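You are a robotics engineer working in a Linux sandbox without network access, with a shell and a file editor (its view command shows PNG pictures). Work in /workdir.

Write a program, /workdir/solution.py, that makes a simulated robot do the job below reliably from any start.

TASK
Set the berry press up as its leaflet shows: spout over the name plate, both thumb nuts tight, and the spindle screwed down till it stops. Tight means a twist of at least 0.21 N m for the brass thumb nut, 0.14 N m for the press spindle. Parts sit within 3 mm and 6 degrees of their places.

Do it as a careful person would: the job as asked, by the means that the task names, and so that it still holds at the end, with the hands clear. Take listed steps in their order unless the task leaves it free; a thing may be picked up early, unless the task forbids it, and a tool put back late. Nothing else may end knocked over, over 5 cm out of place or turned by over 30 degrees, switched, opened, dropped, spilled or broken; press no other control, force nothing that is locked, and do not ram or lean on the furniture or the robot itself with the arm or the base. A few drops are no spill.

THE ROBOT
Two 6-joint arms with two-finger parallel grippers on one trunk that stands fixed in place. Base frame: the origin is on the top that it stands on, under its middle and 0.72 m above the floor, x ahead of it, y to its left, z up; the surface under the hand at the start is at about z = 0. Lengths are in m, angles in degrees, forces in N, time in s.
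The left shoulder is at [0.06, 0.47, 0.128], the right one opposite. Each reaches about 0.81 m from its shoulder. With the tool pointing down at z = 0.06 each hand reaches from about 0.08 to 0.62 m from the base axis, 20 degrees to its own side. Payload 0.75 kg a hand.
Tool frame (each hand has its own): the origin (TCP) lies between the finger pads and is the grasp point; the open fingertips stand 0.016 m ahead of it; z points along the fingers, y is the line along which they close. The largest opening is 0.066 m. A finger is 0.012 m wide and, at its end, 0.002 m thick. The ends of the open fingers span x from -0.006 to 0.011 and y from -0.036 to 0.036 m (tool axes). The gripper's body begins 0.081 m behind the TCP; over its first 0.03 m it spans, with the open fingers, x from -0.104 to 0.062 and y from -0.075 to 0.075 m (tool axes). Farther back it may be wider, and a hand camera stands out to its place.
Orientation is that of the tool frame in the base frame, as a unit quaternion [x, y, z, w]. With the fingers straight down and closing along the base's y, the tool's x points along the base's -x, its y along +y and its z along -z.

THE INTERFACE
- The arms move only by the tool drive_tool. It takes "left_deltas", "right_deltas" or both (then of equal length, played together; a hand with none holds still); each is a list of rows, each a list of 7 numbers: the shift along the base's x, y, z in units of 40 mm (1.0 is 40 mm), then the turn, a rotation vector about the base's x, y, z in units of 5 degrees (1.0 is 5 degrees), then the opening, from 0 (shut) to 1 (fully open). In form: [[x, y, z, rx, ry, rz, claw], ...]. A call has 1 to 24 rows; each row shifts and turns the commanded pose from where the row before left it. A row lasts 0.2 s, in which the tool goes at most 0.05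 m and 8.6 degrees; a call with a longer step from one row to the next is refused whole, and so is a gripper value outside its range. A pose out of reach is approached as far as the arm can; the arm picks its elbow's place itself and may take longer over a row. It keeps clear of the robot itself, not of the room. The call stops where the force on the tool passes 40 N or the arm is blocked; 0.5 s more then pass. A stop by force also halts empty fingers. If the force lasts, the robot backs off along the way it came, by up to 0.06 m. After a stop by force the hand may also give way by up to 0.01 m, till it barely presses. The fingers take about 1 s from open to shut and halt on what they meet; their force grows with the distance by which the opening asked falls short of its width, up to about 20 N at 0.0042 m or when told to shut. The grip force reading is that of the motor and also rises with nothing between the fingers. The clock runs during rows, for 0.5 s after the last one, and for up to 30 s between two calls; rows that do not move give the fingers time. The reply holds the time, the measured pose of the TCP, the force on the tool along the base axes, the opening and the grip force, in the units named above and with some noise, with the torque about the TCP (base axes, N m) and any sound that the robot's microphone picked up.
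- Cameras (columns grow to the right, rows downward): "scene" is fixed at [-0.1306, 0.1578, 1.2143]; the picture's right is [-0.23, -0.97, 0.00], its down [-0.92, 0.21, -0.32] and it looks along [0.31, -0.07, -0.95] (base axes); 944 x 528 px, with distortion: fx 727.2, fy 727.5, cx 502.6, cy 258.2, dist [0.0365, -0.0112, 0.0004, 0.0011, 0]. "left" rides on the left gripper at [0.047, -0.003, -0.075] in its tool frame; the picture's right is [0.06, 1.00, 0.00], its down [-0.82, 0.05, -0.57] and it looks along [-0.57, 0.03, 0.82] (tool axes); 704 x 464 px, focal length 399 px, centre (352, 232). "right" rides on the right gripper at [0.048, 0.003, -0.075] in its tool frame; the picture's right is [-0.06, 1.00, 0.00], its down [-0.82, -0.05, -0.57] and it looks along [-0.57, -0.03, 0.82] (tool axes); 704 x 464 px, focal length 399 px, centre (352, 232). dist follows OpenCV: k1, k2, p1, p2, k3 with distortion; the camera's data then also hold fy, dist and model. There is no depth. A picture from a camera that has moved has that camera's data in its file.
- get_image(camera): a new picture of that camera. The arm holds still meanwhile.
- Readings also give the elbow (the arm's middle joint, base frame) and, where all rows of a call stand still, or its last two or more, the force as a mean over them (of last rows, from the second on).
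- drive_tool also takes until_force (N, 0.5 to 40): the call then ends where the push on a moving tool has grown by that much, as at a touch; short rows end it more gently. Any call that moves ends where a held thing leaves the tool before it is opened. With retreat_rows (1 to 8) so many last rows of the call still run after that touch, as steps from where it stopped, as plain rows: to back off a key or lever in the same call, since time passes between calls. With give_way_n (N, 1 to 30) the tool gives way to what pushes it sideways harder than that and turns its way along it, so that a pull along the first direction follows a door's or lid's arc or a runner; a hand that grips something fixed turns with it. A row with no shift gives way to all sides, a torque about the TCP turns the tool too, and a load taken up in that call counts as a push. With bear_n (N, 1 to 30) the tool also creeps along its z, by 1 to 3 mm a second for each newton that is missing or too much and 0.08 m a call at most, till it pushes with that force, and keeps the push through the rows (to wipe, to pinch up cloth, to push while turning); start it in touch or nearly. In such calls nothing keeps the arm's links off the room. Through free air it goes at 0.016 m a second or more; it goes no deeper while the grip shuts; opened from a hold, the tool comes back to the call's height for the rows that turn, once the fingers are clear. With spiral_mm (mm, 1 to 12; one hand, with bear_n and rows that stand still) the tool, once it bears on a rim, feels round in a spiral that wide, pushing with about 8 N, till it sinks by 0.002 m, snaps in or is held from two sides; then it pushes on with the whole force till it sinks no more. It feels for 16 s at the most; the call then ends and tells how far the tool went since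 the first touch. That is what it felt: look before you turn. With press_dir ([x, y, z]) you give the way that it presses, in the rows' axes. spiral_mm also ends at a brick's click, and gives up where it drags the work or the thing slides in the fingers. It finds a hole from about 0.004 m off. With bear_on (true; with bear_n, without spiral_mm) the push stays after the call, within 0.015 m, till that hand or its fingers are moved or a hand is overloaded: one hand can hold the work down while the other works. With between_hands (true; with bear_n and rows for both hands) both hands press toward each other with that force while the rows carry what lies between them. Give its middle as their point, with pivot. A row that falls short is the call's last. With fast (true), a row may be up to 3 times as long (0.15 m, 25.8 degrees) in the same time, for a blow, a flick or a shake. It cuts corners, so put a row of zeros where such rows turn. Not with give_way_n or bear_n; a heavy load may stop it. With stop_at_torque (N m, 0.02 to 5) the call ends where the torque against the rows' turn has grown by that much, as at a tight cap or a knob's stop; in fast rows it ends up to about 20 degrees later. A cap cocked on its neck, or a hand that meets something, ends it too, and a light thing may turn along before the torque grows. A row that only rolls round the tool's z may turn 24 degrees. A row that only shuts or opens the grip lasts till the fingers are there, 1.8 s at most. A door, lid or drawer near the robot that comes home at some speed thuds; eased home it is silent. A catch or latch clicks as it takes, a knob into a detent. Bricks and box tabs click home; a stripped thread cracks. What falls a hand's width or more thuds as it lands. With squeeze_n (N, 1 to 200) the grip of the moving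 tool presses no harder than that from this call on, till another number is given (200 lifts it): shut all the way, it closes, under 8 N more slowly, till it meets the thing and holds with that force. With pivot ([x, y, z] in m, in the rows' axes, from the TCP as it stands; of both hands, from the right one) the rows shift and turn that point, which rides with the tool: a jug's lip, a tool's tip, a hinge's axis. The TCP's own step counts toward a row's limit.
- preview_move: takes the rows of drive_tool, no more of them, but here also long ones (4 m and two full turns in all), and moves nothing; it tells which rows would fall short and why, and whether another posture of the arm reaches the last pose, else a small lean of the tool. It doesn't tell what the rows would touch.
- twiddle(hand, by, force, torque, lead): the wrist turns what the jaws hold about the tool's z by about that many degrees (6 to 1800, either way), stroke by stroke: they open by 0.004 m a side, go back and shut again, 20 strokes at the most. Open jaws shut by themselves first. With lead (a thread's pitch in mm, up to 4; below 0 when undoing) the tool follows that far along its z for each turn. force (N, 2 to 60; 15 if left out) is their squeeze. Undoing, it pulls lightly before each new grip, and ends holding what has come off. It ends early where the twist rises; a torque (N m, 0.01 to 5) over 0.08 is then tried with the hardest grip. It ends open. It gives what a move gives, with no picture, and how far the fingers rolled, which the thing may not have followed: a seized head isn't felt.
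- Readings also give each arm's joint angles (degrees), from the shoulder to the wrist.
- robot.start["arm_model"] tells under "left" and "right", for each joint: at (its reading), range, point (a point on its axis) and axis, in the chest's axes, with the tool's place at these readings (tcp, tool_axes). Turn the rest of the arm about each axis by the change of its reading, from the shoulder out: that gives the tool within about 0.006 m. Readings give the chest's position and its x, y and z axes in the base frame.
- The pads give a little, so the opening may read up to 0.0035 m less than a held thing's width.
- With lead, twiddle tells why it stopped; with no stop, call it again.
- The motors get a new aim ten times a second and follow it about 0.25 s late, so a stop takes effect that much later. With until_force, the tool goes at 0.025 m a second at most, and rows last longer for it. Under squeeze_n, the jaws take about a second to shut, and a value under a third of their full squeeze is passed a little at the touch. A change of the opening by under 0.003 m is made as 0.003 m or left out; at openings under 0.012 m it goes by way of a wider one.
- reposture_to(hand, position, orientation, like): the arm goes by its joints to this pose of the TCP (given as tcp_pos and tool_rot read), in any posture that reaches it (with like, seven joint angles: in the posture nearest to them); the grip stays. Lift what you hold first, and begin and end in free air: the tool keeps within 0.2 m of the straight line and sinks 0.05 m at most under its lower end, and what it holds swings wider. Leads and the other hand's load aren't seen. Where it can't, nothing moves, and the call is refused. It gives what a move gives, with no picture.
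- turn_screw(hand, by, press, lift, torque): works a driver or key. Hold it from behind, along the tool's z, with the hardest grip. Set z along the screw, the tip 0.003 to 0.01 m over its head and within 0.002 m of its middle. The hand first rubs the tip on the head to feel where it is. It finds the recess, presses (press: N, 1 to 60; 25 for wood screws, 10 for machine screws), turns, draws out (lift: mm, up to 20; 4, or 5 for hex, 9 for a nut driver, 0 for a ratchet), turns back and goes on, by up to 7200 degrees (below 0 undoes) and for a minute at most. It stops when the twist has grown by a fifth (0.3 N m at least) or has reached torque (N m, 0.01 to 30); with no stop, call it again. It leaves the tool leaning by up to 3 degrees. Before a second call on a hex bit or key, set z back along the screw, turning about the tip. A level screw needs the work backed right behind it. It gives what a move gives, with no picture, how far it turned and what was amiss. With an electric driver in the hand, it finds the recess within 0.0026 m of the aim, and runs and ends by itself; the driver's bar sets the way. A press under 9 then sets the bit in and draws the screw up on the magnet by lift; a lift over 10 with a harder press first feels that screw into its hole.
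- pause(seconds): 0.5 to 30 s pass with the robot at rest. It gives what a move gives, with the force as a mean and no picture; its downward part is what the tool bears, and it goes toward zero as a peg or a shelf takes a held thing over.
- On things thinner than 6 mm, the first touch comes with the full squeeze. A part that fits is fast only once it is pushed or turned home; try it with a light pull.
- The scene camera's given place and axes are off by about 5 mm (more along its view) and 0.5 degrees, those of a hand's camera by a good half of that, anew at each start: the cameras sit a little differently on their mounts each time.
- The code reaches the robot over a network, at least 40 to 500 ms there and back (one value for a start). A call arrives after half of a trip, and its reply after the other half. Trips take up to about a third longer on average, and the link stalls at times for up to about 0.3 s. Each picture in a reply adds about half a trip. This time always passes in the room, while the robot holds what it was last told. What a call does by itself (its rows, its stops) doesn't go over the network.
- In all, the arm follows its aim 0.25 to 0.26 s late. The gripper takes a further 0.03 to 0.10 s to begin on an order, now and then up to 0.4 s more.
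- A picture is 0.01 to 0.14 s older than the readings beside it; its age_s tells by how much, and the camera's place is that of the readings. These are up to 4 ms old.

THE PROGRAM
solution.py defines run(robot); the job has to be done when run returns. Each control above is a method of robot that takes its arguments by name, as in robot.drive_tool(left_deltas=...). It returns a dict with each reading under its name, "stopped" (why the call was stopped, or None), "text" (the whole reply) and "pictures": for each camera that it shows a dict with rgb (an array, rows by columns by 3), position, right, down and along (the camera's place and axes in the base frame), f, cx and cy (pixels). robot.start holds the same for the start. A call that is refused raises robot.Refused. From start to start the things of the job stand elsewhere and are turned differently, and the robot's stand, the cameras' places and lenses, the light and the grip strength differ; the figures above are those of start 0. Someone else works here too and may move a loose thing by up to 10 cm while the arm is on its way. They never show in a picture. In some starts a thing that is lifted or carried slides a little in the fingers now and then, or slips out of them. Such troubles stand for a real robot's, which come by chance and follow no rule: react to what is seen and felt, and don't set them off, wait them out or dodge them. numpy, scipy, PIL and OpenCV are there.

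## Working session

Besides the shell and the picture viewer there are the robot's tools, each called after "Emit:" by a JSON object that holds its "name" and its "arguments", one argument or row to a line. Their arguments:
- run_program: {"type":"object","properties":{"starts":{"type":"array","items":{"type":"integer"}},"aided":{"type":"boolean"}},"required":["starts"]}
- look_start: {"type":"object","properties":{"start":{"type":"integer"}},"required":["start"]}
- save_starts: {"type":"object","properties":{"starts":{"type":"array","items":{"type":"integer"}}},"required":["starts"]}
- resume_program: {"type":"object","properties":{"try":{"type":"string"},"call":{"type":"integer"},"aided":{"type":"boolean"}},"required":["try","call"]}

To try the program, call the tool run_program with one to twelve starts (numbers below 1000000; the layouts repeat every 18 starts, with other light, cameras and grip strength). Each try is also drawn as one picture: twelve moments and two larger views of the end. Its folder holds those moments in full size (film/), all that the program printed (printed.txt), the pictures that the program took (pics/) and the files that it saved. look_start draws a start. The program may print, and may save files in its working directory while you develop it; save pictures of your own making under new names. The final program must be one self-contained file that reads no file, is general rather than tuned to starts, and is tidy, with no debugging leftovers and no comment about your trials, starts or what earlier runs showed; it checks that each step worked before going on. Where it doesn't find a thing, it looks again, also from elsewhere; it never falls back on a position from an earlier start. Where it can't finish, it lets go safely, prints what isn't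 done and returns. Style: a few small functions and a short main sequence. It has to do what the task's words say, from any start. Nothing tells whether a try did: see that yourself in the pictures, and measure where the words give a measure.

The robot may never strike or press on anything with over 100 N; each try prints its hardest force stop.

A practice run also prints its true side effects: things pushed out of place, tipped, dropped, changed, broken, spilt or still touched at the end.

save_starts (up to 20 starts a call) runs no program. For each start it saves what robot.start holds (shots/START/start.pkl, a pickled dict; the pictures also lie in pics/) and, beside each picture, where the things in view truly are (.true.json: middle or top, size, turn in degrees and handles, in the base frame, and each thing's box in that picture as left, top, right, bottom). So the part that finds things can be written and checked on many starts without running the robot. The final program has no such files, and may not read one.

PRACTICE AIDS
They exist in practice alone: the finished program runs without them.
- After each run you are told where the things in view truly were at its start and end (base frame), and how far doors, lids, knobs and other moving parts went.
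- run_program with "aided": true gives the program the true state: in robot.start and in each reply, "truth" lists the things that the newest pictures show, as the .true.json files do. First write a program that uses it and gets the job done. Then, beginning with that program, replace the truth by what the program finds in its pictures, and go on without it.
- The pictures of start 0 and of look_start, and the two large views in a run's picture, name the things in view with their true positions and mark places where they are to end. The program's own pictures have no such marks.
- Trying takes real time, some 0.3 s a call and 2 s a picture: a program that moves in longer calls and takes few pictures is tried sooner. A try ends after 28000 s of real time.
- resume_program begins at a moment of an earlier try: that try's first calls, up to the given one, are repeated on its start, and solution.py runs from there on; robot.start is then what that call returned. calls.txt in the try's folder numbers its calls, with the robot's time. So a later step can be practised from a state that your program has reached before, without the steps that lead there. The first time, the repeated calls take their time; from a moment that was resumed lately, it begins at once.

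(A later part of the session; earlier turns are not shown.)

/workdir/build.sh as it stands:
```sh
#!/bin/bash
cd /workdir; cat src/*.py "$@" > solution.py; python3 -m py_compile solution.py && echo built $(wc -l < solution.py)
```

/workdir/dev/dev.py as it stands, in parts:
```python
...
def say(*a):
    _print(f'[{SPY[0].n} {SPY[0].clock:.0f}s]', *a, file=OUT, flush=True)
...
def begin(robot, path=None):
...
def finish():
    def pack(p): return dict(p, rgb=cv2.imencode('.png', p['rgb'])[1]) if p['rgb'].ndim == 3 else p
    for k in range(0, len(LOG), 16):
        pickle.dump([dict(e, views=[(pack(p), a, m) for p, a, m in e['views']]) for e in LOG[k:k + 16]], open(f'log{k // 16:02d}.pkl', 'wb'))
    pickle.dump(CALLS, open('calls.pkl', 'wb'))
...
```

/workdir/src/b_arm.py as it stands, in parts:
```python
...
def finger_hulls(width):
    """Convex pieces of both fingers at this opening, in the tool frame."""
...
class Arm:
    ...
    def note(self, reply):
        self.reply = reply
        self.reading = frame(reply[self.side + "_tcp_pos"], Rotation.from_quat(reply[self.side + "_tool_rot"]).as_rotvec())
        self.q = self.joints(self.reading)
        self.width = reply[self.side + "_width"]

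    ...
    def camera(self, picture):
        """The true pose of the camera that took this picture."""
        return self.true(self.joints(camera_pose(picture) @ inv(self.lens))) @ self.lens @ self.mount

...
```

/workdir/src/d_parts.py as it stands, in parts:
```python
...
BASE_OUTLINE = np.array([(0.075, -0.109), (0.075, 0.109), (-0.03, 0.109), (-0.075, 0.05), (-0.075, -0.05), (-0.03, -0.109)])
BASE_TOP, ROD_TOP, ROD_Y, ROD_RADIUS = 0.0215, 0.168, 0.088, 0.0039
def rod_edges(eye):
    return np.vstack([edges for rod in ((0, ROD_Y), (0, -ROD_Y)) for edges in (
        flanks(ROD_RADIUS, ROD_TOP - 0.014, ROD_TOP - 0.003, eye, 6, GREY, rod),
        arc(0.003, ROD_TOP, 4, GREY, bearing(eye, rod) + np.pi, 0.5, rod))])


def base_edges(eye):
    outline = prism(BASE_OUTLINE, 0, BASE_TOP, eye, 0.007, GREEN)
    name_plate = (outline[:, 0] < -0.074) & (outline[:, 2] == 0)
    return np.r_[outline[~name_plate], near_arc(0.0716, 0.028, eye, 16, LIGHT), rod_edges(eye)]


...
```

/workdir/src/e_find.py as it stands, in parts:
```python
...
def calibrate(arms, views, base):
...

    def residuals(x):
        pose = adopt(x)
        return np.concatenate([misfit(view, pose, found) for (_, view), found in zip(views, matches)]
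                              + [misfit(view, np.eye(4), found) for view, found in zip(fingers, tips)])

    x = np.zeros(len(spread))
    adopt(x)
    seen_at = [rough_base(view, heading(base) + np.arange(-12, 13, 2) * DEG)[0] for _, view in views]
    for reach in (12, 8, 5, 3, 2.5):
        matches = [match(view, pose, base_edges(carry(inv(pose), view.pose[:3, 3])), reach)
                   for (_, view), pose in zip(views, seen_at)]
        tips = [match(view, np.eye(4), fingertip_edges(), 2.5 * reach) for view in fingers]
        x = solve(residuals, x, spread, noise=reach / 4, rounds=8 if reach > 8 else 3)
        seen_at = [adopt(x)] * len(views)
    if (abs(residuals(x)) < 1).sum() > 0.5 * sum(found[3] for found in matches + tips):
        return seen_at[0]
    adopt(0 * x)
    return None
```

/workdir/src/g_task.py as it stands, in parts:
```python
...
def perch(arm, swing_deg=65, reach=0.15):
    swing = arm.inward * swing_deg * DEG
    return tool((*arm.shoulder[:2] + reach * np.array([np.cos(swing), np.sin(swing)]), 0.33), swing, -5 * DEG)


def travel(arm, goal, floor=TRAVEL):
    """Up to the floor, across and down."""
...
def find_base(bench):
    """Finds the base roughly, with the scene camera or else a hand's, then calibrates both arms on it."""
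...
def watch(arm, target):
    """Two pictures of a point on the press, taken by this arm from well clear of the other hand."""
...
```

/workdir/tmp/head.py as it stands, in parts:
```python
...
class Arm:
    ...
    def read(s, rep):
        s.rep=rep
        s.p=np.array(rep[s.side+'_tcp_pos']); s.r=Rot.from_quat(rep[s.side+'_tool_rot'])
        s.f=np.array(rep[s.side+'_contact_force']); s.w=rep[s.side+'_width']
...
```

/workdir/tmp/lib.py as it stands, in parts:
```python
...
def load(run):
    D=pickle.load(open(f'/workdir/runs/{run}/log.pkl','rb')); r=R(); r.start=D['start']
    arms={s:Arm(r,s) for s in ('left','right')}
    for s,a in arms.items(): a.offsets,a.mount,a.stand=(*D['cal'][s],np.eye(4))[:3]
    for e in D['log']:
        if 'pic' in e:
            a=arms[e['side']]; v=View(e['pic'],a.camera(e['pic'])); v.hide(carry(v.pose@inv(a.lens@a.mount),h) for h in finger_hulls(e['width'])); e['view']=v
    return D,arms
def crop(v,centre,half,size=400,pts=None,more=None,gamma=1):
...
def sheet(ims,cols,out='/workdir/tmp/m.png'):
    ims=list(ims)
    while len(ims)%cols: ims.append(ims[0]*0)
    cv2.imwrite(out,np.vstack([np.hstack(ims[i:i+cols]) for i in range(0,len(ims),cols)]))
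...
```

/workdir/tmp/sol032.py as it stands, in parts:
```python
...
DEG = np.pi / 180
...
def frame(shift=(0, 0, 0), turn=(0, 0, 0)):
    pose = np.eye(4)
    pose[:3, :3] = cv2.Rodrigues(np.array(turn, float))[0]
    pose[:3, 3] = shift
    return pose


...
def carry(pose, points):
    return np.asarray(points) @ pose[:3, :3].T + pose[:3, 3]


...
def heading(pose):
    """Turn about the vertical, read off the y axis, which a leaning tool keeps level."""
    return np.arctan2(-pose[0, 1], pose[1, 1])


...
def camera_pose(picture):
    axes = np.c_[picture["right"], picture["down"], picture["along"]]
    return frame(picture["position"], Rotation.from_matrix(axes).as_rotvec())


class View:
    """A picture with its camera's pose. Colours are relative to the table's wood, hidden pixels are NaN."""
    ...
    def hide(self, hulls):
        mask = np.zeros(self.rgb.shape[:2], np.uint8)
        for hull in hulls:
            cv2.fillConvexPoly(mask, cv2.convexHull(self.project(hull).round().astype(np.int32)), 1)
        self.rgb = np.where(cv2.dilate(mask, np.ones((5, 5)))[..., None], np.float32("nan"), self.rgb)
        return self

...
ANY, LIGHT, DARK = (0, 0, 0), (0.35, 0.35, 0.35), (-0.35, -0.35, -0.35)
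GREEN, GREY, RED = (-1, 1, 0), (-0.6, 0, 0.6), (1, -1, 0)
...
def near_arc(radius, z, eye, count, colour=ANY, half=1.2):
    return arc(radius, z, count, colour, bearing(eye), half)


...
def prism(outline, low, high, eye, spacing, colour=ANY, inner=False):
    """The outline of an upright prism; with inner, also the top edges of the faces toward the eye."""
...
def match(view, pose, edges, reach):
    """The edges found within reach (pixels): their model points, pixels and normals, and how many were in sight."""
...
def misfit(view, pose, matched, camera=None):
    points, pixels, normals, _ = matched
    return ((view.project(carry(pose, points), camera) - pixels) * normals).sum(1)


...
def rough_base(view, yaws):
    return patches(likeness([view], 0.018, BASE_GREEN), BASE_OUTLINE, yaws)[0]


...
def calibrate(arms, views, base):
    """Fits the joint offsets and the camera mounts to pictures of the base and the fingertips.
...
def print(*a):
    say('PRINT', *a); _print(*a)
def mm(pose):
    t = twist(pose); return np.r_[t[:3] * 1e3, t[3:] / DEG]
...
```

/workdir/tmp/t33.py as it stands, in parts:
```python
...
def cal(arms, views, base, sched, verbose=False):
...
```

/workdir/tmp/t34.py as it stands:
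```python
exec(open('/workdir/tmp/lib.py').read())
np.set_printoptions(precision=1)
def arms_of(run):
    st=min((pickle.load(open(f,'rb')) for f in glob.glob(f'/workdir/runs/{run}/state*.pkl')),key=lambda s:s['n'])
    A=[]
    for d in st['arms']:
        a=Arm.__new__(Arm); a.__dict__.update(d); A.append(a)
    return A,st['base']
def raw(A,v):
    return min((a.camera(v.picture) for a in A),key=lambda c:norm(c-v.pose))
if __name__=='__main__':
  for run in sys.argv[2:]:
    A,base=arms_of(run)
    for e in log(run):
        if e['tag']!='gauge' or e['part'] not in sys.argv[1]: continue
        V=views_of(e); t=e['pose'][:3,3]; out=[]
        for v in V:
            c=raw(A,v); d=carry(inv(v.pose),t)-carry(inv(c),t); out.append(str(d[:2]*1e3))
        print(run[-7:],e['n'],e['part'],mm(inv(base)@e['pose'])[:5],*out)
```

```bash
cd /workdir && python3 - <<'E'
import re
p='src/d_parts.py'; s=open(p).read()
s=s.replace('''def base_edges(eye):
    outline = prism(BASE_OUTLINE, 0, BASE_TOP, eye, 0.007, GREEN)
    name_plate = (outline[:, 0] < -0.074) & (outline[:, 2] == 0)
    return np.r_[outline[~name_plate], near_arc(0.0716, 0.028, eye, 16, LIGHT), rod_edges(eye)]
''','''def slab_edges(eye):
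    outline = prism(BASE_OUTLINE, 0, BASE_TOP, eye, 0.007, GREEN)
    name_plate = (outline[:, 0] < -0.074) & (outline[:, 2] == 0)
    return outline[~name_plate]


def base_edges(eye):
    return np.r_[slab_edges(eye), near_arc(0.0716, 0.028, eye, 16, LIGHT), rod_edges(eye)]
''')
open(p,'w').write(s)
p='src/e_find.py'; s=open(p).read()
s=s.replace('''np.arange(-12, 13, 2) * DEG)[0] for _, view in views]
    for reach in (12, 8, 5, 3, 2.5):
        matches = [match(view, pose, base_edges(carry(inv(pose), view.pose[:3, 3])), reach)
                   for (_, view), pose in zip(views, seen_at)]
''','''np.arange(-16, 17, 2) * DEG)[0] for _, view in views]
    for reach, edges in zip((16, 12, 6, 8, 5, 3, 2.5), [slab_edges] * 3 + [base_edges] * 4):
        matches = [match(view, pose, edges(carry(inv(pose), view.pose[:3, 3])), reach)
                   for (_, view), pose in zip(views, seen_at)]
''').replace("rounds=8 if reach > 8 else 3","rounds=8 if reach > 12 else 3")
open(p,'w').write(s)
E
cat > dev/cal.py <<'E'
def run(robot):
    bench, _ = begin(robot)
    try:
        find_base(bench)
        for arm in bench.arms:
            for y in (ROD_Y, -ROD_Y): watch(arm, carry(bench.base, (0, y, .19)))
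            travel(arm, perch(arm))
        say('END')
    finally: finish()
E
./build.sh dev/dev.py dev/cal.py
```

```text
built 1312
```

Emit:
{"name": "run_program", "arguments": {
  "starts": [100,101,102,103,104,105,106,107,108,109,110,111],
  "aided": true
}}

```text
start 100: the program ran to its end; ended at 105 s after 57 calls; force stops 0; side effects: none; picture: runs/034_start100/film.png
truly, at the start (base frame, m): juice pan middle [0.177, 0.225, 0.013], turned -115.0 degrees; slatted press drum middle [0.231, 0.439, 0.038], turned -70.0 degrees; pressing plate middle [0.355, 0.37, 0.018], turned -96.0 degrees; pressure block middle [0.439, 0.102, 0.02], turned -60.0 degrees; red yoke middle [0.1, -0.119, 0.012], turned -76.0 degrees; oak column middle [0.287, -0.228, 0.082], turned -88.0 degrees; oak column middle [0.289, -0.288, 0.082], turned -88.0 degrees; press spindle middle [0.292, -0.373, 0.047], turned -88.0 degrees; brass thumb nut middle [0.346, -0.138, 0.008], turned -115.0 degrees; brass thumb nut middle [0.128, -0.282, 0.008], turned -88.0 degrees; spindle holder middle [0.29, -0.303, 0.023], turned -88.0 degrees; press leaflet middle [0.614, 0.37, 0.133], turned -101.0 degrees
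truly, at the end (base frame, m): juice pan middle [0.177, 0.225, 0.013], turned -115.0 degrees; slatted press drum middle [0.231, 0.439, 0.038], turned -70.0 degrees; pressing plate middle [0.355, 0.37, 0.018], turned -96.0 degrees; pressure block middle [0.439, 0.102, 0.02], turned -60.0 degrees; red yoke middle [0.1, -0.119, 0.012], turned -76.0 degrees; oak column middle [0.287, -0.228, 0.082], turned -88.0 degrees; oak column middle [0.289, -0.288, 0.082], turned -88.0 degrees; press spindle middle [0.292, -0.373, 0.047], turned -88.0 degrees; brass thumb nut middle [0.346, -0.138, 0.008], turned -115.0 degrees; brass thumb nut middle [0.128, -0.282, 0.008], turned -88.0 degrees; spindle holder middle [0.29, -0.303, 0.023], turned -88.0 degrees; carousel leaflet middle [0.441, -0.452, 0.133], turned 79.0 degrees

start 101: the program ran to its end; ended at 102 s after 57 calls; force stops 0; side effects: none; picture: runs/034_start101/film.png
truly, at the start (base frame, m): juice pan middle [0.192, 0.155, 0.013], turned -97.0 degrees; slatted press drum middle [0.279, 0.376, 0.038], turned -113.0 degrees; pressing plate middle [0.395, 0.247, 0.018], turned -86.0 degrees; pressure block middle [0.36, 0.131, 0.02], turned -112.0 degrees; red yoke middle [0.083, -0.216, 0.012], turned -80.0 degrees; oak column middle [0.305, -0.301, 0.082], turned -110.0 degrees; oak column middle [0.284, -0.358, 0.082], turned -110.0 degrees; press spindle middle [0.255, -0.438, 0.047], turned -110.0 degrees; brass thumb nut middle [0.208, -0.27, 0.008], turned -65.0 degrees; brass thumb nut middle [0.184, -0.335, 0.008], turned -72.0 degrees; spindle holder middle [0.279, -0.372, 0.023], turned -110.0 degrees; carousel leaflet middle [0.435, -0.514, 0.133], turned 79.0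 degrees; press leaflet middle [0.62, 0.305, 0.133], turned -101.0 degrees
truly, at the end (base frame, m): juice pan middle [0.192, 0.155, 0.013], turned -97.0 degrees; slatted press drum middle [0.279, 0.376, 0.038], turned -113.0 degrees; pressing plate middle [0.395, 0.247, 0.018], turned -86.0 degrees; pressure block middle [0.36, 0.131, 0.02], turned -112.0 degrees; red yoke middle [0.083, -0.216, 0.012], turned -80.0 degrees; oak column middle [0.305, -0.301, 0.082], turned -110.0 degrees; oak column middle [0.284, -0.358, 0.082], turned -110.0 degrees; press spindle middle [0.255, -0.438, 0.047], turned -110.0 degrees; brass thumb nut middle [0.208, -0.27, 0.008], turned -65.0 degrees; brass thumb nut middle [0.184, -0.335, 0.008], turned -72.0 degrees; spindle holder middle [0.279, -0.372, 0.023], turned -110.0 degrees; carousel leaflet middle [0.435, -0.514, 0.133], turned 79.0 degrees

start 102: the program ran to its end; ended at 124 s after 57 calls; force stops 0; side effects: none; picture: runs/034_start102/film.png
truly, at the start (base frame, m): juice pan middle [0.107, 0.227, 0.013], turned -105.0 degrees; slatted press drum middle [0.234, 0.434, 0.038], turned -72.0 degrees; pressing plate middle [0.372, 0.339, 0.018], turned -87.0 degrees; pressure block middle [0.37, 0.22, 0.02], turned -45.0 degrees; red yoke middle [0.121, -0.177, 0.012], turned -94.0 degrees; oak column middle [0.366, -0.192, 0.082], turned -86.0 degrees; oak column middle [0.37, -0.252, 0.082], turned -86.0 degrees; press spindle middle [0.377, -0.337, 0.047], turned -86.0 degrees; brass thumb nut middle [0.296, -0.234, 0.008], turned -72.0 degrees; brass thumb nut middle [0.28, -0.178, 0.008], turned -72.0 degrees; spindle holder middle [0.371, -0.267, 0.023], turned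 -86.0 degrees; carousel leaflet middle [0.535, -0.402, 0.133], turned 92.0 degrees
truly, at the end (base frame, m): juice pan middle [0.107, 0.227, 0.013], turned -105.0 degrees; slatted press drum middle [0.234, 0.434, 0.038], turned -72.0 degrees; pressing plate middle [0.372, 0.339, 0.018], turned -87.0 degrees; pressure block middle [0.37, 0.22, 0.02], turned -45.0 degrees; red yoke middle [0.121, -0.177, 0.012], turned -94.0 degrees; oak column middle [0.366, -0.192, 0.082], turned -86.0 degrees; oak column middle [0.37, -0.252, 0.082], turned -86.0 degrees; press spindle middle [0.377, -0.337, 0.047], turned -86.0 degrees; brass thumb nut middle [0.296, -0.234, 0.008], turned -72.0 degrees; brass thumb nut middle [0.28, -0.178, 0.008], turned -72.0 degrees; spindle holder middle [0.371, -0.267, 0.023], turned -86.0 degrees

start 103: the program ran to its end; ended at 105 s after 57 calls; force stops 0; side effects: none; picture: runs/034_start103/film.png
truly, at the start (base frame, m): juice pan middle [0.258, 0.221, 0.013], turned -75.0 degrees; slatted press drum middle [0.275, 0.453, 0.038], turned -97.0 degrees; pressing plate middle [0.413, 0.379, 0.018], turned -117.0 degrees; pressure block middle [0.407, 0.13, 0.02], turned -95.0 degrees; red yoke middle [0.153, -0.245, 0.012], turned -110.0 degrees; oak column middle [0.337, -0.246, 0.082], turned -96.0 degrees; oak column middle [0.33, -0.306, 0.082], turned -96.0 degrees; press spindle middle [0.321, -0.39, 0.047], turned -96.0 degrees; brass thumb nut middle [0.207, -0.107, 0.008], turned -104.0 degrees; brass thumb nut middle [0.244, -0.263, 0.008], turned -127.0 degrees; spindle holder middle [0.328, -0.321, 0.023], turned -96.0 degrees; press leaflet middle [0.6, 0.406, 0.133], turned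 -96.0 degrees; carousel leaflet middle [0.488, -0.427, 0.133], turned 84.0 degrees
truly, at the end (base frame, m): juice pan middle [0.258, 0.221, 0.013], turned -75.0 degrees; slatted press drum middle [0.275, 0.453, 0.038], turned -97.0 degrees; pressing plate middle [0.413, 0.379, 0.018], turned -117.0 degrees; pressure block middle [0.407, 0.13, 0.02], turned -95.0 degrees; red yoke middle [0.153, -0.245, 0.012], turned -110.0 degrees; oak column middle [0.337, -0.246, 0.082], turned -96.0 degrees; oak column middle [0.33, -0.306, 0.082], turned -96.0 degrees; press spindle middle [0.321, -0.39, 0.047], turned -96.0 degrees; brass thumb nut middle [0.207, -0.107, 0.008], turned -104.0 degrees; brass thumb nut middle [0.244, -0.263, 0.008], turned -127.0 degrees; spindle holder middle [0.328, -0.321, 0.023], turned -96.0 degrees

start 104: the program ran to its end; ended at 109 s after 57 calls; force stops 0; side effects: none; picture: runs/034_start104/film.png
truly, at the start (base frame, m): juice pan middle [0.209, 0.195, 0.013], turned -94.0 degrees; slatted press drum middle [0.29, 0.416, 0.038], turned -115.0 degrees; pressing plate middle [0.377, 0.361, 0.018], turned -104.0 degrees; pressure block middle [0.343, 0.258, 0.02], turned -96.0 degrees; red yoke middle [0.193, -0.24, 0.012], turned -75.0 degrees; oak column middle [0.38, -0.222, 0.082], turned -98.0 degrees; oak column middle [0.371, -0.282, 0.082], turned -98.0 degrees; press spindle middle [0.359, -0.366, 0.047], turned -98.0 degrees; brass thumb nut middle [0.285, -0.199, 0.008], turned -92.0 degrees; brass thumb nut middle [0.276, -0.329, 0.008], turned -91.0 degrees; spindle holder middle [0.369, -0.297, 0.023], turned -98.0 degrees; carousel leaflet middle [0.534, -0.405, 0.133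], turned 90.0 degrees
truly, at the end (base frame, m): juice pan middle [0.209, 0.195, 0.013], turned -94.0 degrees; slatted press drum middle [0.29, 0.416, 0.038], turned -115.0 degrees; pressing plate middle [0.377, 0.361, 0.018], turned -104.0 degrees; pressure block middle [0.343, 0.258, 0.02], turned -96.0 degrees; red yoke middle [0.193, -0.24, 0.012], turned -75.0 degrees; oak column middle [0.38, -0.222, 0.082], turned -98.0 degrees; oak column middle [0.371, -0.282, 0.082], turned -98.0 degrees; press spindle middle [0.359, -0.366, 0.047], turned -98.0 degrees; brass thumb nut middle [0.285, -0.199, 0.008], turned -92.0 degrees; brass thumb nut middle [0.276, -0.329, 0.008], turned -91.0 degrees; spindle holder middle [0.369, -0.297, 0.023], turned -98.0 degrees

start 105: the program ran to its end; ended at 113 s after 57 calls; force stops 0; side effects: none; picture: runs/034_start105/film.png
truly, at the start (base frame, m): juice pan middle [0.125, 0.211, 0.013], turned -128.0 degrees; slatted press drum middle [0.277, 0.366, 0.038], turned -110.0 degrees; pressing plate middle [0.377, 0.256, 0.018], turned -105.0 degrees; pressure block middle [0.396, 0.085, 0.02], turned -89.0 degrees; red yoke middle [0.006, -0.25, 0.012], turned -108.0 degrees; oak column middle [0.26, -0.241, 0.082], turned -116.0 degrees; oak column middle [0.234, -0.295, 0.082], turned -116.0 degrees; press spindle middle [0.197, -0.371, 0.047], turned -116.0 degrees; brass thumb nut middle [0.142, -0.176, 0.008], turned -66.0 degrees; brass thumb nut middle [0.113, -0.291, 0.008], turned -105.0 degrees; spindle holder middle [0.227, -0.308, 0.023], turned -116.0 degrees; carousel leaflet middle [0.362, -0.494, 0.133], turned 77.0 degrees; sheep turntable middle [0.585, -0.318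, 0.084], turned 77.0 degrees; green cross middle [0.55, -0.474, 0.006], turned 122.0 degrees; press leaflet middle [0.563, 0.322, 0.133], turned -103.0 degrees
truly, at the end (base frame, m): juice pan middle [0.125, 0.211, 0.013], turned -128.0 degrees; slatted press drum middle [0.277, 0.366, 0.038], turned -110.0 degrees; pressing plate middle [0.377, 0.256, 0.018], turned -105.0 degrees; pressure block middle [0.396, 0.085, 0.02], turned -89.0 degrees; red yoke middle [0.006, -0.25, 0.012], turned -108.0 degrees; oak column middle [0.26, -0.241, 0.082], turned -116.0 degrees; oak column middle [0.234, -0.295, 0.082], turned -116.0 degrees; press spindle middle [0.197, -0.371, 0.047], turned -116.0 degrees; brass thumb nut middle [0.142, -0.176, 0.008], turned -66.0 degrees; brass thumb nut middle [0.113, -0.291, 0.008], turned -105.0 degrees; spindle holder middle [0.227, -0.308, 0.023], turned -116.0 degrees; carousel leaflet middle [0.362, -0.494, 0.133], turned 77.0 degrees

start 106: the program ran to its end; ended at 114 s after 57 calls; force stops 0; side effects: none; picture: runs/034_start106/film.png
truly, at the start (base frame, m): juice pan middle [0.151, 0.215, 0.013], turned -130.0 degrees; slatted press drum middle [0.298, 0.382, 0.038], turned -85.0 degrees; pressing plate middle [0.406, 0.251, 0.018], turned -100.0 degrees; pressure block middle [0.403, 0.166, 0.02], turned -101.0 degrees; red yoke middle [0.062, -0.202, 0.012], turned -86.0 degrees; oak column middle [0.301, -0.254, 0.082], turned -103.0 degrees; oak column middle [0.288, -0.313, 0.082], turned -103.0 degrees; press spindle middle [0.269, -0.396, 0.047], turned -103.0 degrees; brass thumb nut middle [0.211, -0.21, 0.008], turned -85.0 degrees; brass thumb nut middle [0.16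, -0.219, 0.008], turned -96.0 degrees; spindle holder middle [0.284, -0.327, 0.023], turned -103.0 degrees; press leaflet middle [0.58, 0.338, 0.133], turned -98.0 degrees; carousel leaflet middle [0.442, -0.49, 0.133], turned 82.0 degrees; sheep turntable middle [0.651, -0.298, 0.084], turned 82.0 degrees
truly, at the end (base frame, m): juice pan middle [0.151, 0.215, 0.013], turned -130.0 degrees; slatted press drum middle [0.298, 0.382, 0.038], turned -85.0 degrees; pressing plate middle [0.406, 0.251, 0.018], turned -100.0 degrees; pressure block middle [0.403, 0.166, 0.02], turned -101.0 degrees; red yoke middle [0.062, -0.202, 0.012], turned -86.0 degrees; oak column middle [0.301, -0.254, 0.082], turned -103.0 degrees; oak column middle [0.288, -0.313, 0.082], turned -103.0 degrees; press spindle middle [0.269, -0.396, 0.047], turned -103.0 degrees; brass thumb nut middle [0.211, -0.21, 0.008], turned -85.0 degrees; brass thumb nut middle [0.16, -0.219, 0.008], turned -96.0 degrees; spindle holder middle [0.284, -0.327, 0.023], turned -103.0 degrees; carousel leaflet middle [0.442, -0.49, 0.133], turned 82.0 degrees

start 107: the program ran to its end; ended at 107 s after 57 calls; force stops 0; side effects: none; picture: runs/034_start107/film.png
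truly, at the start (base frame, m): juice pan middle [0.219, 0.176, 0.013], turned -87.0 degrees; slatted press drum middle [0.213, 0.399, 0.038], turned -94.0 degrees; pressing plate middle [0.364, 0.321, 0.018], turned -116.0 degrees; pressure block middle [0.367, 0.072, 0.02], turned -120.0 degrees; red yoke middle [0.061, -0.185, 0.012], turned -128.0 degrees; oak column middle [0.315, -0.28, 0.082], turned -88.0 degrees; oak column middle [0.317, -0.34, 0.082], turned -88.0 degrees; press spindle middle [0.321, -0.425, 0.047], turned -88.0 degrees; brass thumb nut middle [0.326, -0.185, 0.008], turned -122.0 degrees; brass thumb nut middle [0.208, -0.259, 0.008], turned -106.0 degrees; carousel leaflet middle [0.496, -0.456, 0.133], turned 86.0 degrees; spindle holder middle [0.318, -0.355, 0.023], turned -88.0 degrees; green cross middle [0.679, -0.409, 0.006], turned 131.0 degrees
truly, at the end (base frame, m): juice pan middle [0.219, 0.176, 0.013], turned -87.0 degrees; slatted press drum middle [0.213, 0.399, 0.038], turned -94.0 degrees; pressing plate middle [0.364, 0.321, 0.018], turned -116.0 degrees; pressure block middle [0.367, 0.072, 0.02], turned -120.0 degrees; red yoke middle [0.061, -0.185, 0.012], turned -128.0 degrees; oak column middle [0.315, -0.28, 0.082], turned -88.0 degrees; oak column middle [0.317, -0.34, 0.082], turned -88.0 degrees; press spindle middle [0.321, -0.425, 0.047], turned -88.0 degrees; brass thumb nut middle [0.326, -0.185, 0.008], turned -122.0 degrees; brass thumb nut middle [0.208, -0.259, 0.008], turned -106.0 degrees; spindle holder middle [0.318, -0.355, 0.023], turned -88.0 degrees

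start 108: the program ran to its end; ended at 103 s after 57 calls; force stops 0; side effects: none; picture: runs/034_start108/film.png
truly, at the start (base frame, m): juice pan middle [0.17, 0.199, 0.013], turned -102.0 degrees; slatted press drum middle [0.213, 0.406, 0.038], turned -96.0 degrees; pressing plate middle [0.386, 0.297, 0.018], turned -108.0 degrees; pressure block middle [0.355, 0.16, 0.02], turned -90.0 degrees; red yoke middle [0.181, -0.3, 0.012], turned -96.0 degrees; oak column middle [0.325, -0.305, 0.082], turned -99.0 degrees; oak column middle [0.316, -0.365, 0.082], turned -99.0 degrees; press spindle middle [0.303, -0.449, 0.047], turned -99.0 degrees; brass thumb nut middle [0.274, -0.213, 0.008], turned -94.0 degrees; brass thumb nut middle [0.369, -0.23, 0.008], turned -120.0 degrees; carousel leaflet middle [0.485, -0.46, 0.133], turned 85.0 degrees; spindle holder middle [0.314, -0.38, 0.023], turned -99.0 degrees; green cross middle [0.668, -0.415, 0.006], turned 130.0 degrees; sheep turntable middle [0.682, -0.255, 0.084], turned 85.0 degrees
truly, at the end (base frame, m): juice pan middle [0.17, 0.199, 0.013], turned -102.0 degrees; slatted press drum middle [0.213, 0.406, 0.038], turned -96.0 degrees; pressing plate middle [0.386, 0.297, 0.018], turned -108.0 degrees; pressure block middle [0.355, 0.16, 0.02], turned -90.0 degrees; red yoke middle [0.181, -0.3, 0.012], turned -96.0 degrees; oak column middle [0.325, -0.305, 0.082], turned -99.0 degrees; oak column middle [0.316, -0.365, 0.082], turned -99.0 degrees; press spindle middle [0.303, -0.449, 0.047], turned -99.0 degrees; brass thumb nut middle [0.274, -0.213, 0.008], turned -94.0 degrees; brass thumb nut middle [0.369, -0.23, 0.008], turned -120.0 degrees; spindle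 holder middle [0.314, -0.38, 0.023], turned -99.0 degrees

start 109: the program ran to its end; ended at 105 s after 57 calls; force stops 0; side effects: none; picture: runs/034_start109/film.png
truly, at the start (base frame, m): juice pan middle [0.144, 0.212, 0.013], turned -98.0 degrees; slatted press drum middle [0.252, 0.371, 0.038], turned -83.0 degrees; pressing plate middle [0.357, 0.347, 0.018], turned -117.0 degrees; pressure block middle [0.385, 0.245, 0.02], turned -47.0 degrees; red yoke middle [0.182, -0.282, 0.012], turned -66.0 degrees; oak column middle [0.406, -0.228, 0.082], turned -91.0 degrees; oak column middle [0.404, -0.288, 0.082], turned -91.0 degrees; press spindle middle [0.403, -0.373, 0.047], turned -91.0 degrees; brass thumb nut middle [0.393, -0.126, 0.008], turned -78.0 degrees; brass thumb nut middle [0.309, -0.164, 0.008], turned -92.0 degrees; spindle holder middle [0.404, -0.303, 0.023], turned -91.0 degrees
truly, at the end (base frame, m): juice pan middle [0.144, 0.212, 0.013], turned -98.0 degrees; slatted press drum middle [0.252, 0.371, 0.038], turned -83.0 degrees; pressing plate middle [0.357, 0.347, 0.018], turned -117.0 degrees; pressure block middle [0.385, 0.245, 0.02], turned -47.0 degrees; red yoke middle [0.182, -0.282, 0.012], turned -66.0 degrees; oak column middle [0.406, -0.228, 0.082], turned -91.0 degrees; oak column middle [0.404, -0.288, 0.082], turned -91.0 degrees; press spindle middle [0.403, -0.373, 0.047], turned -91.0 degrees; brass thumb nut middle [0.393, -0.126, 0.008], turned -78.0 degrees; brass thumb nut middle [0.309, -0.164, 0.008], turned -92.0 degrees; spindle holder middle [0.404, -0.303, 0.023], turned -91.0 degrees

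start 110: the program ran to its end; ended at 111 s after 57 calls; force stops 0; side effects: none; picture: runs/034_start110/film.png
truly, at the start (base frame, m): juice pan middle [0.177, 0.124, 0.013], turned -126.0 degrees; slatted press drum middle [0.302, 0.39, 0.038], turned -73.0 degrees; pressing plate middle [0.444, 0.274, 0.018], turned -105.0 degrees; pressure block middle [0.413, 0.131, 0.02], turned -51.0 degrees; red yoke middle [0.113, -0.181, 0.012], turned -118.0 degrees; oak column middle [0.32, -0.255, 0.082], turned -97.0 degrees; oak column middle [0.313, -0.315, 0.082], turned -97.0 degrees; press spindle middle [0.303, -0.399, 0.047], turned -97.0 degrees; brass thumb nut middle [0.214, -0.257, 0.008], turned -72.0 degrees; brass thumb nut middle [0.174, -0.354, 0.008], turned -91.0 degrees; spindle holder middle [0.311, -0.33, 0.023], turned -97.0 degrees; carousel leaflet middle [0.463, -0.487, 0.133], turned 80.0 degrees; sheep turntable middle [0.677, -0.302, 0.084], turned 80.0 degrees
truly, at the end (base frame, m): juice pan middle [0.177, 0.124, 0.013], turned -126.0 degrees; slatted press drum middle [0.302, 0.39, 0.038], turned -73.0 degrees; pressing plate middle [0.444, 0.274, 0.018], turned -105.0 degrees; pressure block middle [0.413, 0.131, 0.02], turned -51.0 degrees; red yoke middle [0.113, -0.181, 0.012], turned -118.0 degrees; oak column middle [0.32, -0.255, 0.082], turned -97.0 degrees; oak column middle [0.313, -0.315, 0.082], turned -97.0 degrees; press spindle middle [0.303, -0.399, 0.047], turned -97.0 degrees; brass thumb nut middle [0.214, -0.257, 0.008], turned -72.0 degrees; brass thumb nut middle [0.174, -0.354, 0.008], turned -91.0 degrees; spindle holder middle [0.311, -0.33, 0.023], turned -97.0 degrees

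start 111: the program ran to its end; ended at 111 s after 57 calls; force stops 0; side effects: none; picture: runs/034_start111/film.png
truly, at the start (base frame, m): juice pan middle [0.13, 0.238, 0.013], turned -80.0 degrees; slatted press drum middle [0.228, 0.396, 0.038], turned -100.0 degrees; pressing plate middle [0.37, 0.37, 0.018], turned -100.0 degrees; pressure block middle [0.326, 0.144, 0.02], turned -109.0 degrees; red yoke middle [0.119, -0.186, 0.012], turned -95.0 degrees; oak column middle [0.321, -0.279, 0.082], turned -85.0 degrees; oak column middle [0.325, -0.339, 0.082], turned -85.0 degrees; press spindle middle [0.332, -0.424, 0.047], turned -85.0 degrees; brass thumb nut middle [0.266, -0.16, 0.008], turned -116.0 degrees; brass thumb nut middle [0.204, -0.233, 0.008], turned -59.0 degrees; spindle holder middle [0.327, -0.354, 0.023], turned -85.0 degrees; carousel leaflet middle [0.49, -0.429, 0.133], turned 88.0 degrees
truly, at the end (base frame, m): juice pan middle [0.13, 0.238, 0.013], turned -80.0 degrees; slatted press drum middle [0.228, 0.396, 0.038], turned -100.0 degrees; pressing plate middle [0.37, 0.37, 0.018], turned -100.0 degrees; pressure block middle [0.326, 0.144, 0.02], turned -109.0 degrees; red yoke middle [0.119, -0.186, 0.012], turned -95.0 degrees; oak column middle [0.321, -0.279, 0.082], turned -85.0 degrees; oak column middle [0.325, -0.339, 0.082], turned -85.0 degrees; press spindle middle [0.332, -0.424, 0.047], turned -85.0 degrees; brass thumb nut middle [0.266, -0.16, 0.008], turned -116.0 degrees; brass thumb nut middle [0.204, -0.233, 0.008], turned -59.0 degrees; spindle holder middle [0.327, -0.354, 0.023], turned -85.0 degrees
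```

```bash
cd /workdir && cat > tmp/t36.py <<'E'
__name__='x'
exec(open('/workdir/tmp/cal.py').read()); exec(open('/workdir/tmp/t34.py').read().split('\n',1)[1])
def share(v,B,E,reach=2.5):
    m=match(v,B,E(carry(inv(B),v.pose[:3,3])),reach); return (abs(misfit(v,B,m))<1).sum(),m[3]
ims=[]
for run in sys.argv[1:]:
    A,B=arms_of(run)
    P=[p for p in pics(run,28) if not p['name'].startswith('000')]
    V=[]
    for p in P[1:]:
        a=A['right' in p['name']]; v=View(p,a.camera(p)); v.hide(carry(v.pose@inv(a.lens@a.mount),h) for h in finger_hulls(.066)); V.append(v)
    for k,a in enumerate(A):
        s=np.array([share(v,B,slab_edges) for v in V[8*k:8*k+8]]); r=np.array([share(v,B,rod_edges) for v in V[8*k:8*k+8]])
        print(run[-3:],a.offsets/DEG,mm(a.mount)[:3],mm(frame(-a.shoulder)@a.stand@frame(a.shoulder))[:5],(100*s[:,0]/s[:,1]).astype(int),int(100*r[:,0].sum()/r[:,1].sum()))
    for v,y in zip(V[16:],[1,1,-1,-1]*2):
        ims.append(crop(v,carry(B,(0,y*ROD_Y,.16)),.016,120,carry(B,rod_edges(carry(inv(B),v.pose[:3,3]))[:,:3])))
sheet(ims,16)
E
python3 tmp/t36.py $(cd runs; ls -d 034_*) | sed -E 's/ +/ /g'
```

```text
Traceback (most recent call last):
  File "/workdir/tmp/t36.py", line 7, in <module>
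    A,B=arms_of(run)
        ~~~~~~~^^^^^
  File "<string>", line 3, in arms_of
ValueError: min() iterable argument is empty
```

View /workdir/tmp/m.png

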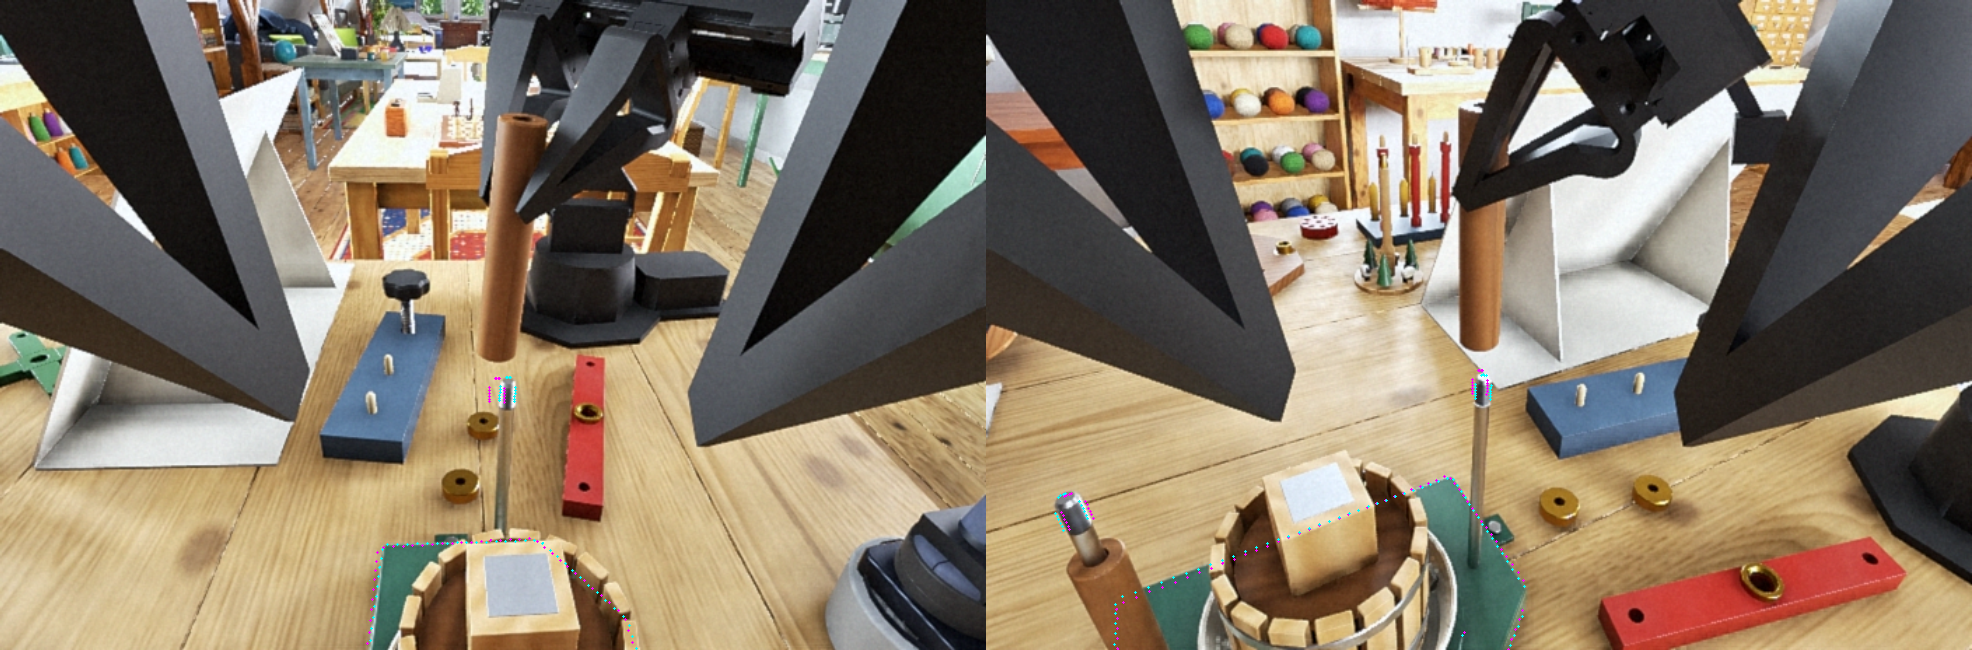

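```bash
cd /workdir && cat > tmp/t36.py <<'E'
__name__='x'
exec(open('/workdir/tmp/cal.py').read()); exec(open('/workdir/tmp/t34.py').read().split('\n',1)[1])
def share(v,B,E,reach=2.5):
    m=match(v,B,E(carry(inv(B),v.pose[:3,3])),reach); return (abs(misfit(v,B,m))<1).sum(),m[3]
def fresh(run):
    A,_=arms_of('033_start24'); C={c[0]:c for c in pickle.load(open(f'/workdir/runs/{run}/calls.pkl','rb'))[:60]}
    P=[p for p in pics(run,28) if not p['name'].startswith('000')]
    for a in A:
        a.stand,a.offsets,a.mount=np.eye(4),np.zeros(6),np.eye(4)
        p=[p for p in P if a.side in p['name']][0]; a.note(C[int(p['name'][:3])-1][3]); a.lens=inv(a.reading)@camera_pose(p)
    return A,P
def mk(A,P):
    V=[]
    for p in P:
        a=A['right' in p['name']]; v=View(p,a.camera(p)); v.hide(carry(v.pose@inv(a.lens@a.mount),h) for h in finger_hulls(.066)); V.append((a,v))
    return V
ims=[]
for run in sys.argv[1:]:
    A,P=fresh(run); b0,_=rough_base(View(P[0]),np.arange(-40,41,2)*DEG)
    t=time.time(); B=calibrate(A,mk(A,P[1:17]),b0)
    if B is None: print(run,'REJECTED'); continue
    V=[v for _,v in mk(A,P[1:])]
    for k,a in enumerate(A):
        s=np.array([share(v,B,slab_edges) for v in V[8*k:8*k+8]]); r=np.array([share(v,B,rod_edges) for v in V[8*k:8*k+8]])
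        print(run[-3:],a.offsets/DEG,mm(a.mount)[:3],mm(frame(-a.shoulder)@a.stand@frame(a.shoulder))[:5],(100*s[:,0]/s[:,1]).astype(int),int(100*r[:,0].sum()/r[:,1].sum()), round((heading(B)-heading(b0))/DEG) if k else round(time.time()-t))
    if run.startswith('034'):
      for v,y in zip(V[16:],[1,1,-1,-1]*2):
        ims.append(crop(v,carry(B,(0,y*ROD_Y,.16)),.016,120,carry(B,rod_edges(carry(inv(B),v.pose[:3,3]))[:,:3])))
if ims: sheet(ims,16)
E
python3 tmp/t36.py $(cd runs; ls -d 034_*) | sed -E 's/ +/ /g'
```

```text
Traceback (most recent call last):
  File "/workdir/tmp/t36.py", line 19, in <module>
    A,P=fresh(run); b0,_=rough_base(View(P[0]),np.arange(-40,41,2)*DEG)
        ~~~~~^^^^^
  File "/workdir/tmp/t36.py", line 10, in fresh
    p=[p for p in P if a.side in p['name']][0]; a.note(C[int(p['name'][:3])-1][3]); a.lens=inv(a.reading)@camera_pose(p)
                                                ~~~~~~^^^^^^^^^^^^^^^^^^^^^^^^^^^^
  File "<string>", line 171, in note
KeyError: 'left_tcp_pos'
```

View /workdir/tmp/m.png

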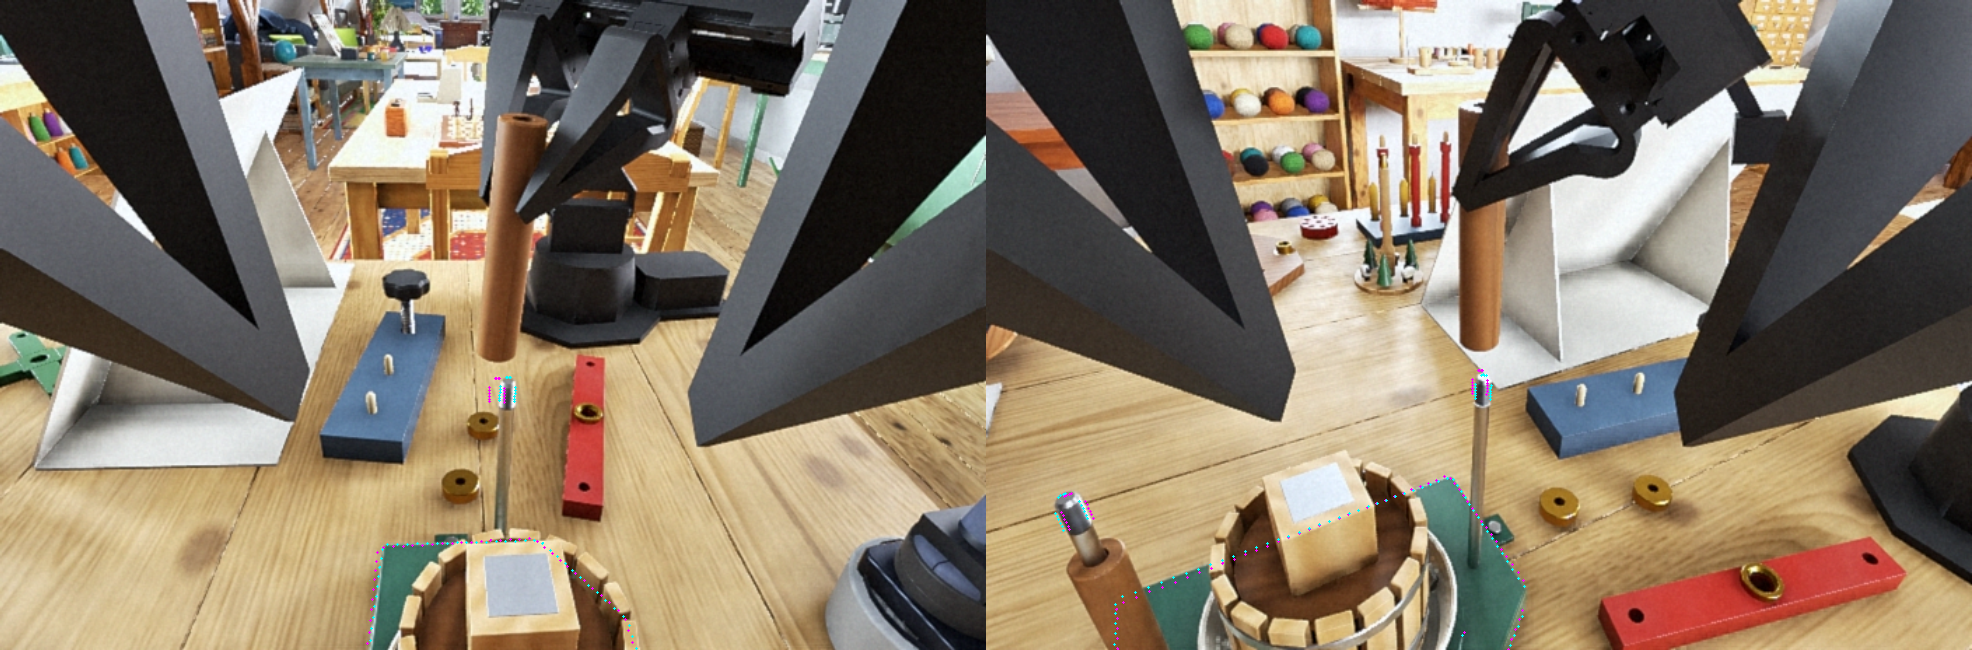

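```bash
cd /workdir && python3 - <<'E'
s=open('tmp/t36.py').read()
s=s.replace("a.note(C[int(p['name'][:3])-1][3])","n=[c[0] for c in C.values() if c[2].get('camera')==a.side][0]; a.note(C[n-1][3])")
open('tmp/t36.py','w').write(s)
E
python3 tmp/t36.py $(cd runs; ls -d 034_*) | sed -E 's/ +/ /g'
```

```text
100 [ 1.6 -0.1 -0.3 -1.7 2. 1.2] [-0.3 1. -3.9] [ 0.2 0.5 -3.2 -0.1 0.2] [70 77 83 84 74 89 73 80] 62 7
100 [-0.7 0. -0.4 3.8 -1.7 -1. ] [ 0.8 -0.6 2.7] [-0.2 -0.5 -4.2 0.4 -0.2] [67 59 89 96 90 94 76 69] 54 0
101 [ 0.2 -0.1 0.3 -1.4 -0.5 -3.3] [-1.4 -0.2 2.4] [-0.1 0.5 -1.3 0. -0.2] [66 80 93 79 79 88 89 89] 75 7
101 [-0.4 -0.2 -0.3 0.9 1.4 -1.5] [-2.9 -2. 1.7] [ 0.1 -0.5 -1.8 -0. -0.2] [65 69 84 78 87 63 65 80] 46 0
102 [ 0.3 0. -0. -0.8 -0.5 1.1] [-0.4 -1.1 -5.4] [-0.1 -0. -1.7 -0.1 0. ] [65 73 93 78 80 72 78 75] 60 7
102 [-0.7 0.2 0.7 1.4 -0.7 4.1] [0.8 0.1 2.3] [ 0.1 0. -0.6 0. -0.8] [65 64 93 80 75 91 82 61] 50 -1
103 [ 0.4 -0.3 0.2 -1.7 -1.2 -2. ] [ 0.3 -2.6 2.6] [ 0.1 -0.7 -1.1 -0.2 0.1] [62 68 72 71 72 88 77 67] 49 7
103 [ 0.1 -0.7 0.6 -1.7 -0.2 1.1] [-1. -2.2 -2.9] [-0.1 0.7 1.2 -0.4 0.1] [62 67 91 89 90 57 61 64] 50 -1
104 [ 0.2 -0.8 0.7 -0.7 -0.1 1.4] [-0.4 0.9 0.9] [-0.2 0.3 0.1 0.1 0.4] [65 65 91 85 93 84 74 65] 55 7
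104 [-0.8 -0.4 0.3 1.9 1.2 2.3] [ 0.9 -2.3 0.3] [ 0.2 -0.3 -0. -0.2 -0. ] [61 69 92 86 69 81 73 69] 53 0
105 [ 0.8 -0.9 0.8 -3. -1.7 0. ] [ 1.7 0.3 -5.1] [ 0.1 0.3 0.6 -0.6 0.1] [60 69 85 73 61 91 58 61] 42 7
105 [-0.3 -0.3 -1. -0.5 1.6 3. ] [-1.4 -2.5 -7.3] [-0.1 -0.3 -5.1 -0.4 0.3] [78 77 92 88 90 59 76 93] 45 -1
106 [-0.4 -0.5 -0.3 -0.2 -0.8 2.5] [-1.2 1.4 -0.7] [-0.2 -1.1 -4.5 -0.1 0.4] [72 81 88 82 81 91 79 84] 59 7
106 [-0.4 -0.1 -0.1 -1.4 2. 1.3] [-0.3 0.1 -3.8] [ 0.2 1.1 -2.9 -0.4 -0.2] [68 68 94 94 92 76 81 90] 58 1
107 [-0.4 0. -0.1 2.4 1.2 0.9] [-1.1 0.2 3.9] [ 0.3 -1.9 -4.1 -0.4 0.2] [67 77 97 92 80 89 86 69] 50 6
107 [ 1.6 -0.5 0.3 -3.2 -1.6 -0.7] [-1.1 0.3 2.8] [-0.3 1.9 -0.1 -0.5 -0.1] [59 65 94 90 89 64 77 85] 58 0
108 [-0.8 -0.6 -0.1 0.3 -0.9 4.5] [ 1.4 -2.7 -0.4] [-0.3 -1.5 -3.1 0.2 0.4] [66 70 89 67 86 79 64 65] 42 6
108 [-0.2 0.1 0.1 -2. 3.2 0.3] [ 0.4 -1.8 1.3] [ 0.3 1.5 -2.7 -0. -0.4] [66 63 98 95 90 77 74 77] 50 -2
109 [ 0.2 0.1 0.3 1.4 1.8 -1.8] [ 1.4 -0.6 -1. ] [ 0. 0.1 -3.8 -0.3 -0.3] [67 78 80 84 81 73 85 84] 68 7
109 [ 0. -0.2 0. 1.5 -0.3 -0.9] [-2. -1.9 1.3] [-0. -0.1 -2.1 0.2 0. ] [66 74 88 90 94 92 81 80] 61 1
110 [-1. -0.3 -0.3 0.1 -2.2 -4.3] [-0.8 -2.6 2.9] [-0.7 2.1 -4.4 0. 0.1] [65 56 61 67 72 86 60 69] 49 7
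110 [-1.9 0.3 0.3 3.4 1.7 0.1] [-2.3 0.8 0.5] [ 0.7 -2.1 -1.2 0.6 -0.4] [67 67 90 91 90 89 83 81] 46 -1
111 [ 1.3 -0. 0.3 -2.9 1.4 0.5] [-0.1 -3.7 -2.2] [ 0.2 2.1 -0.9 -0.2 -0.3] [55 64 91 80 67 83 68 61] 46 7
111 [-0.5 -0.2 -0.3 1.9 1.1 -0.4] [-2.1 1. 0.4] [-0.2 -2. -1.8 -0.1 0.2] [72 76 90 90 92 89 92 82] 55 0
```

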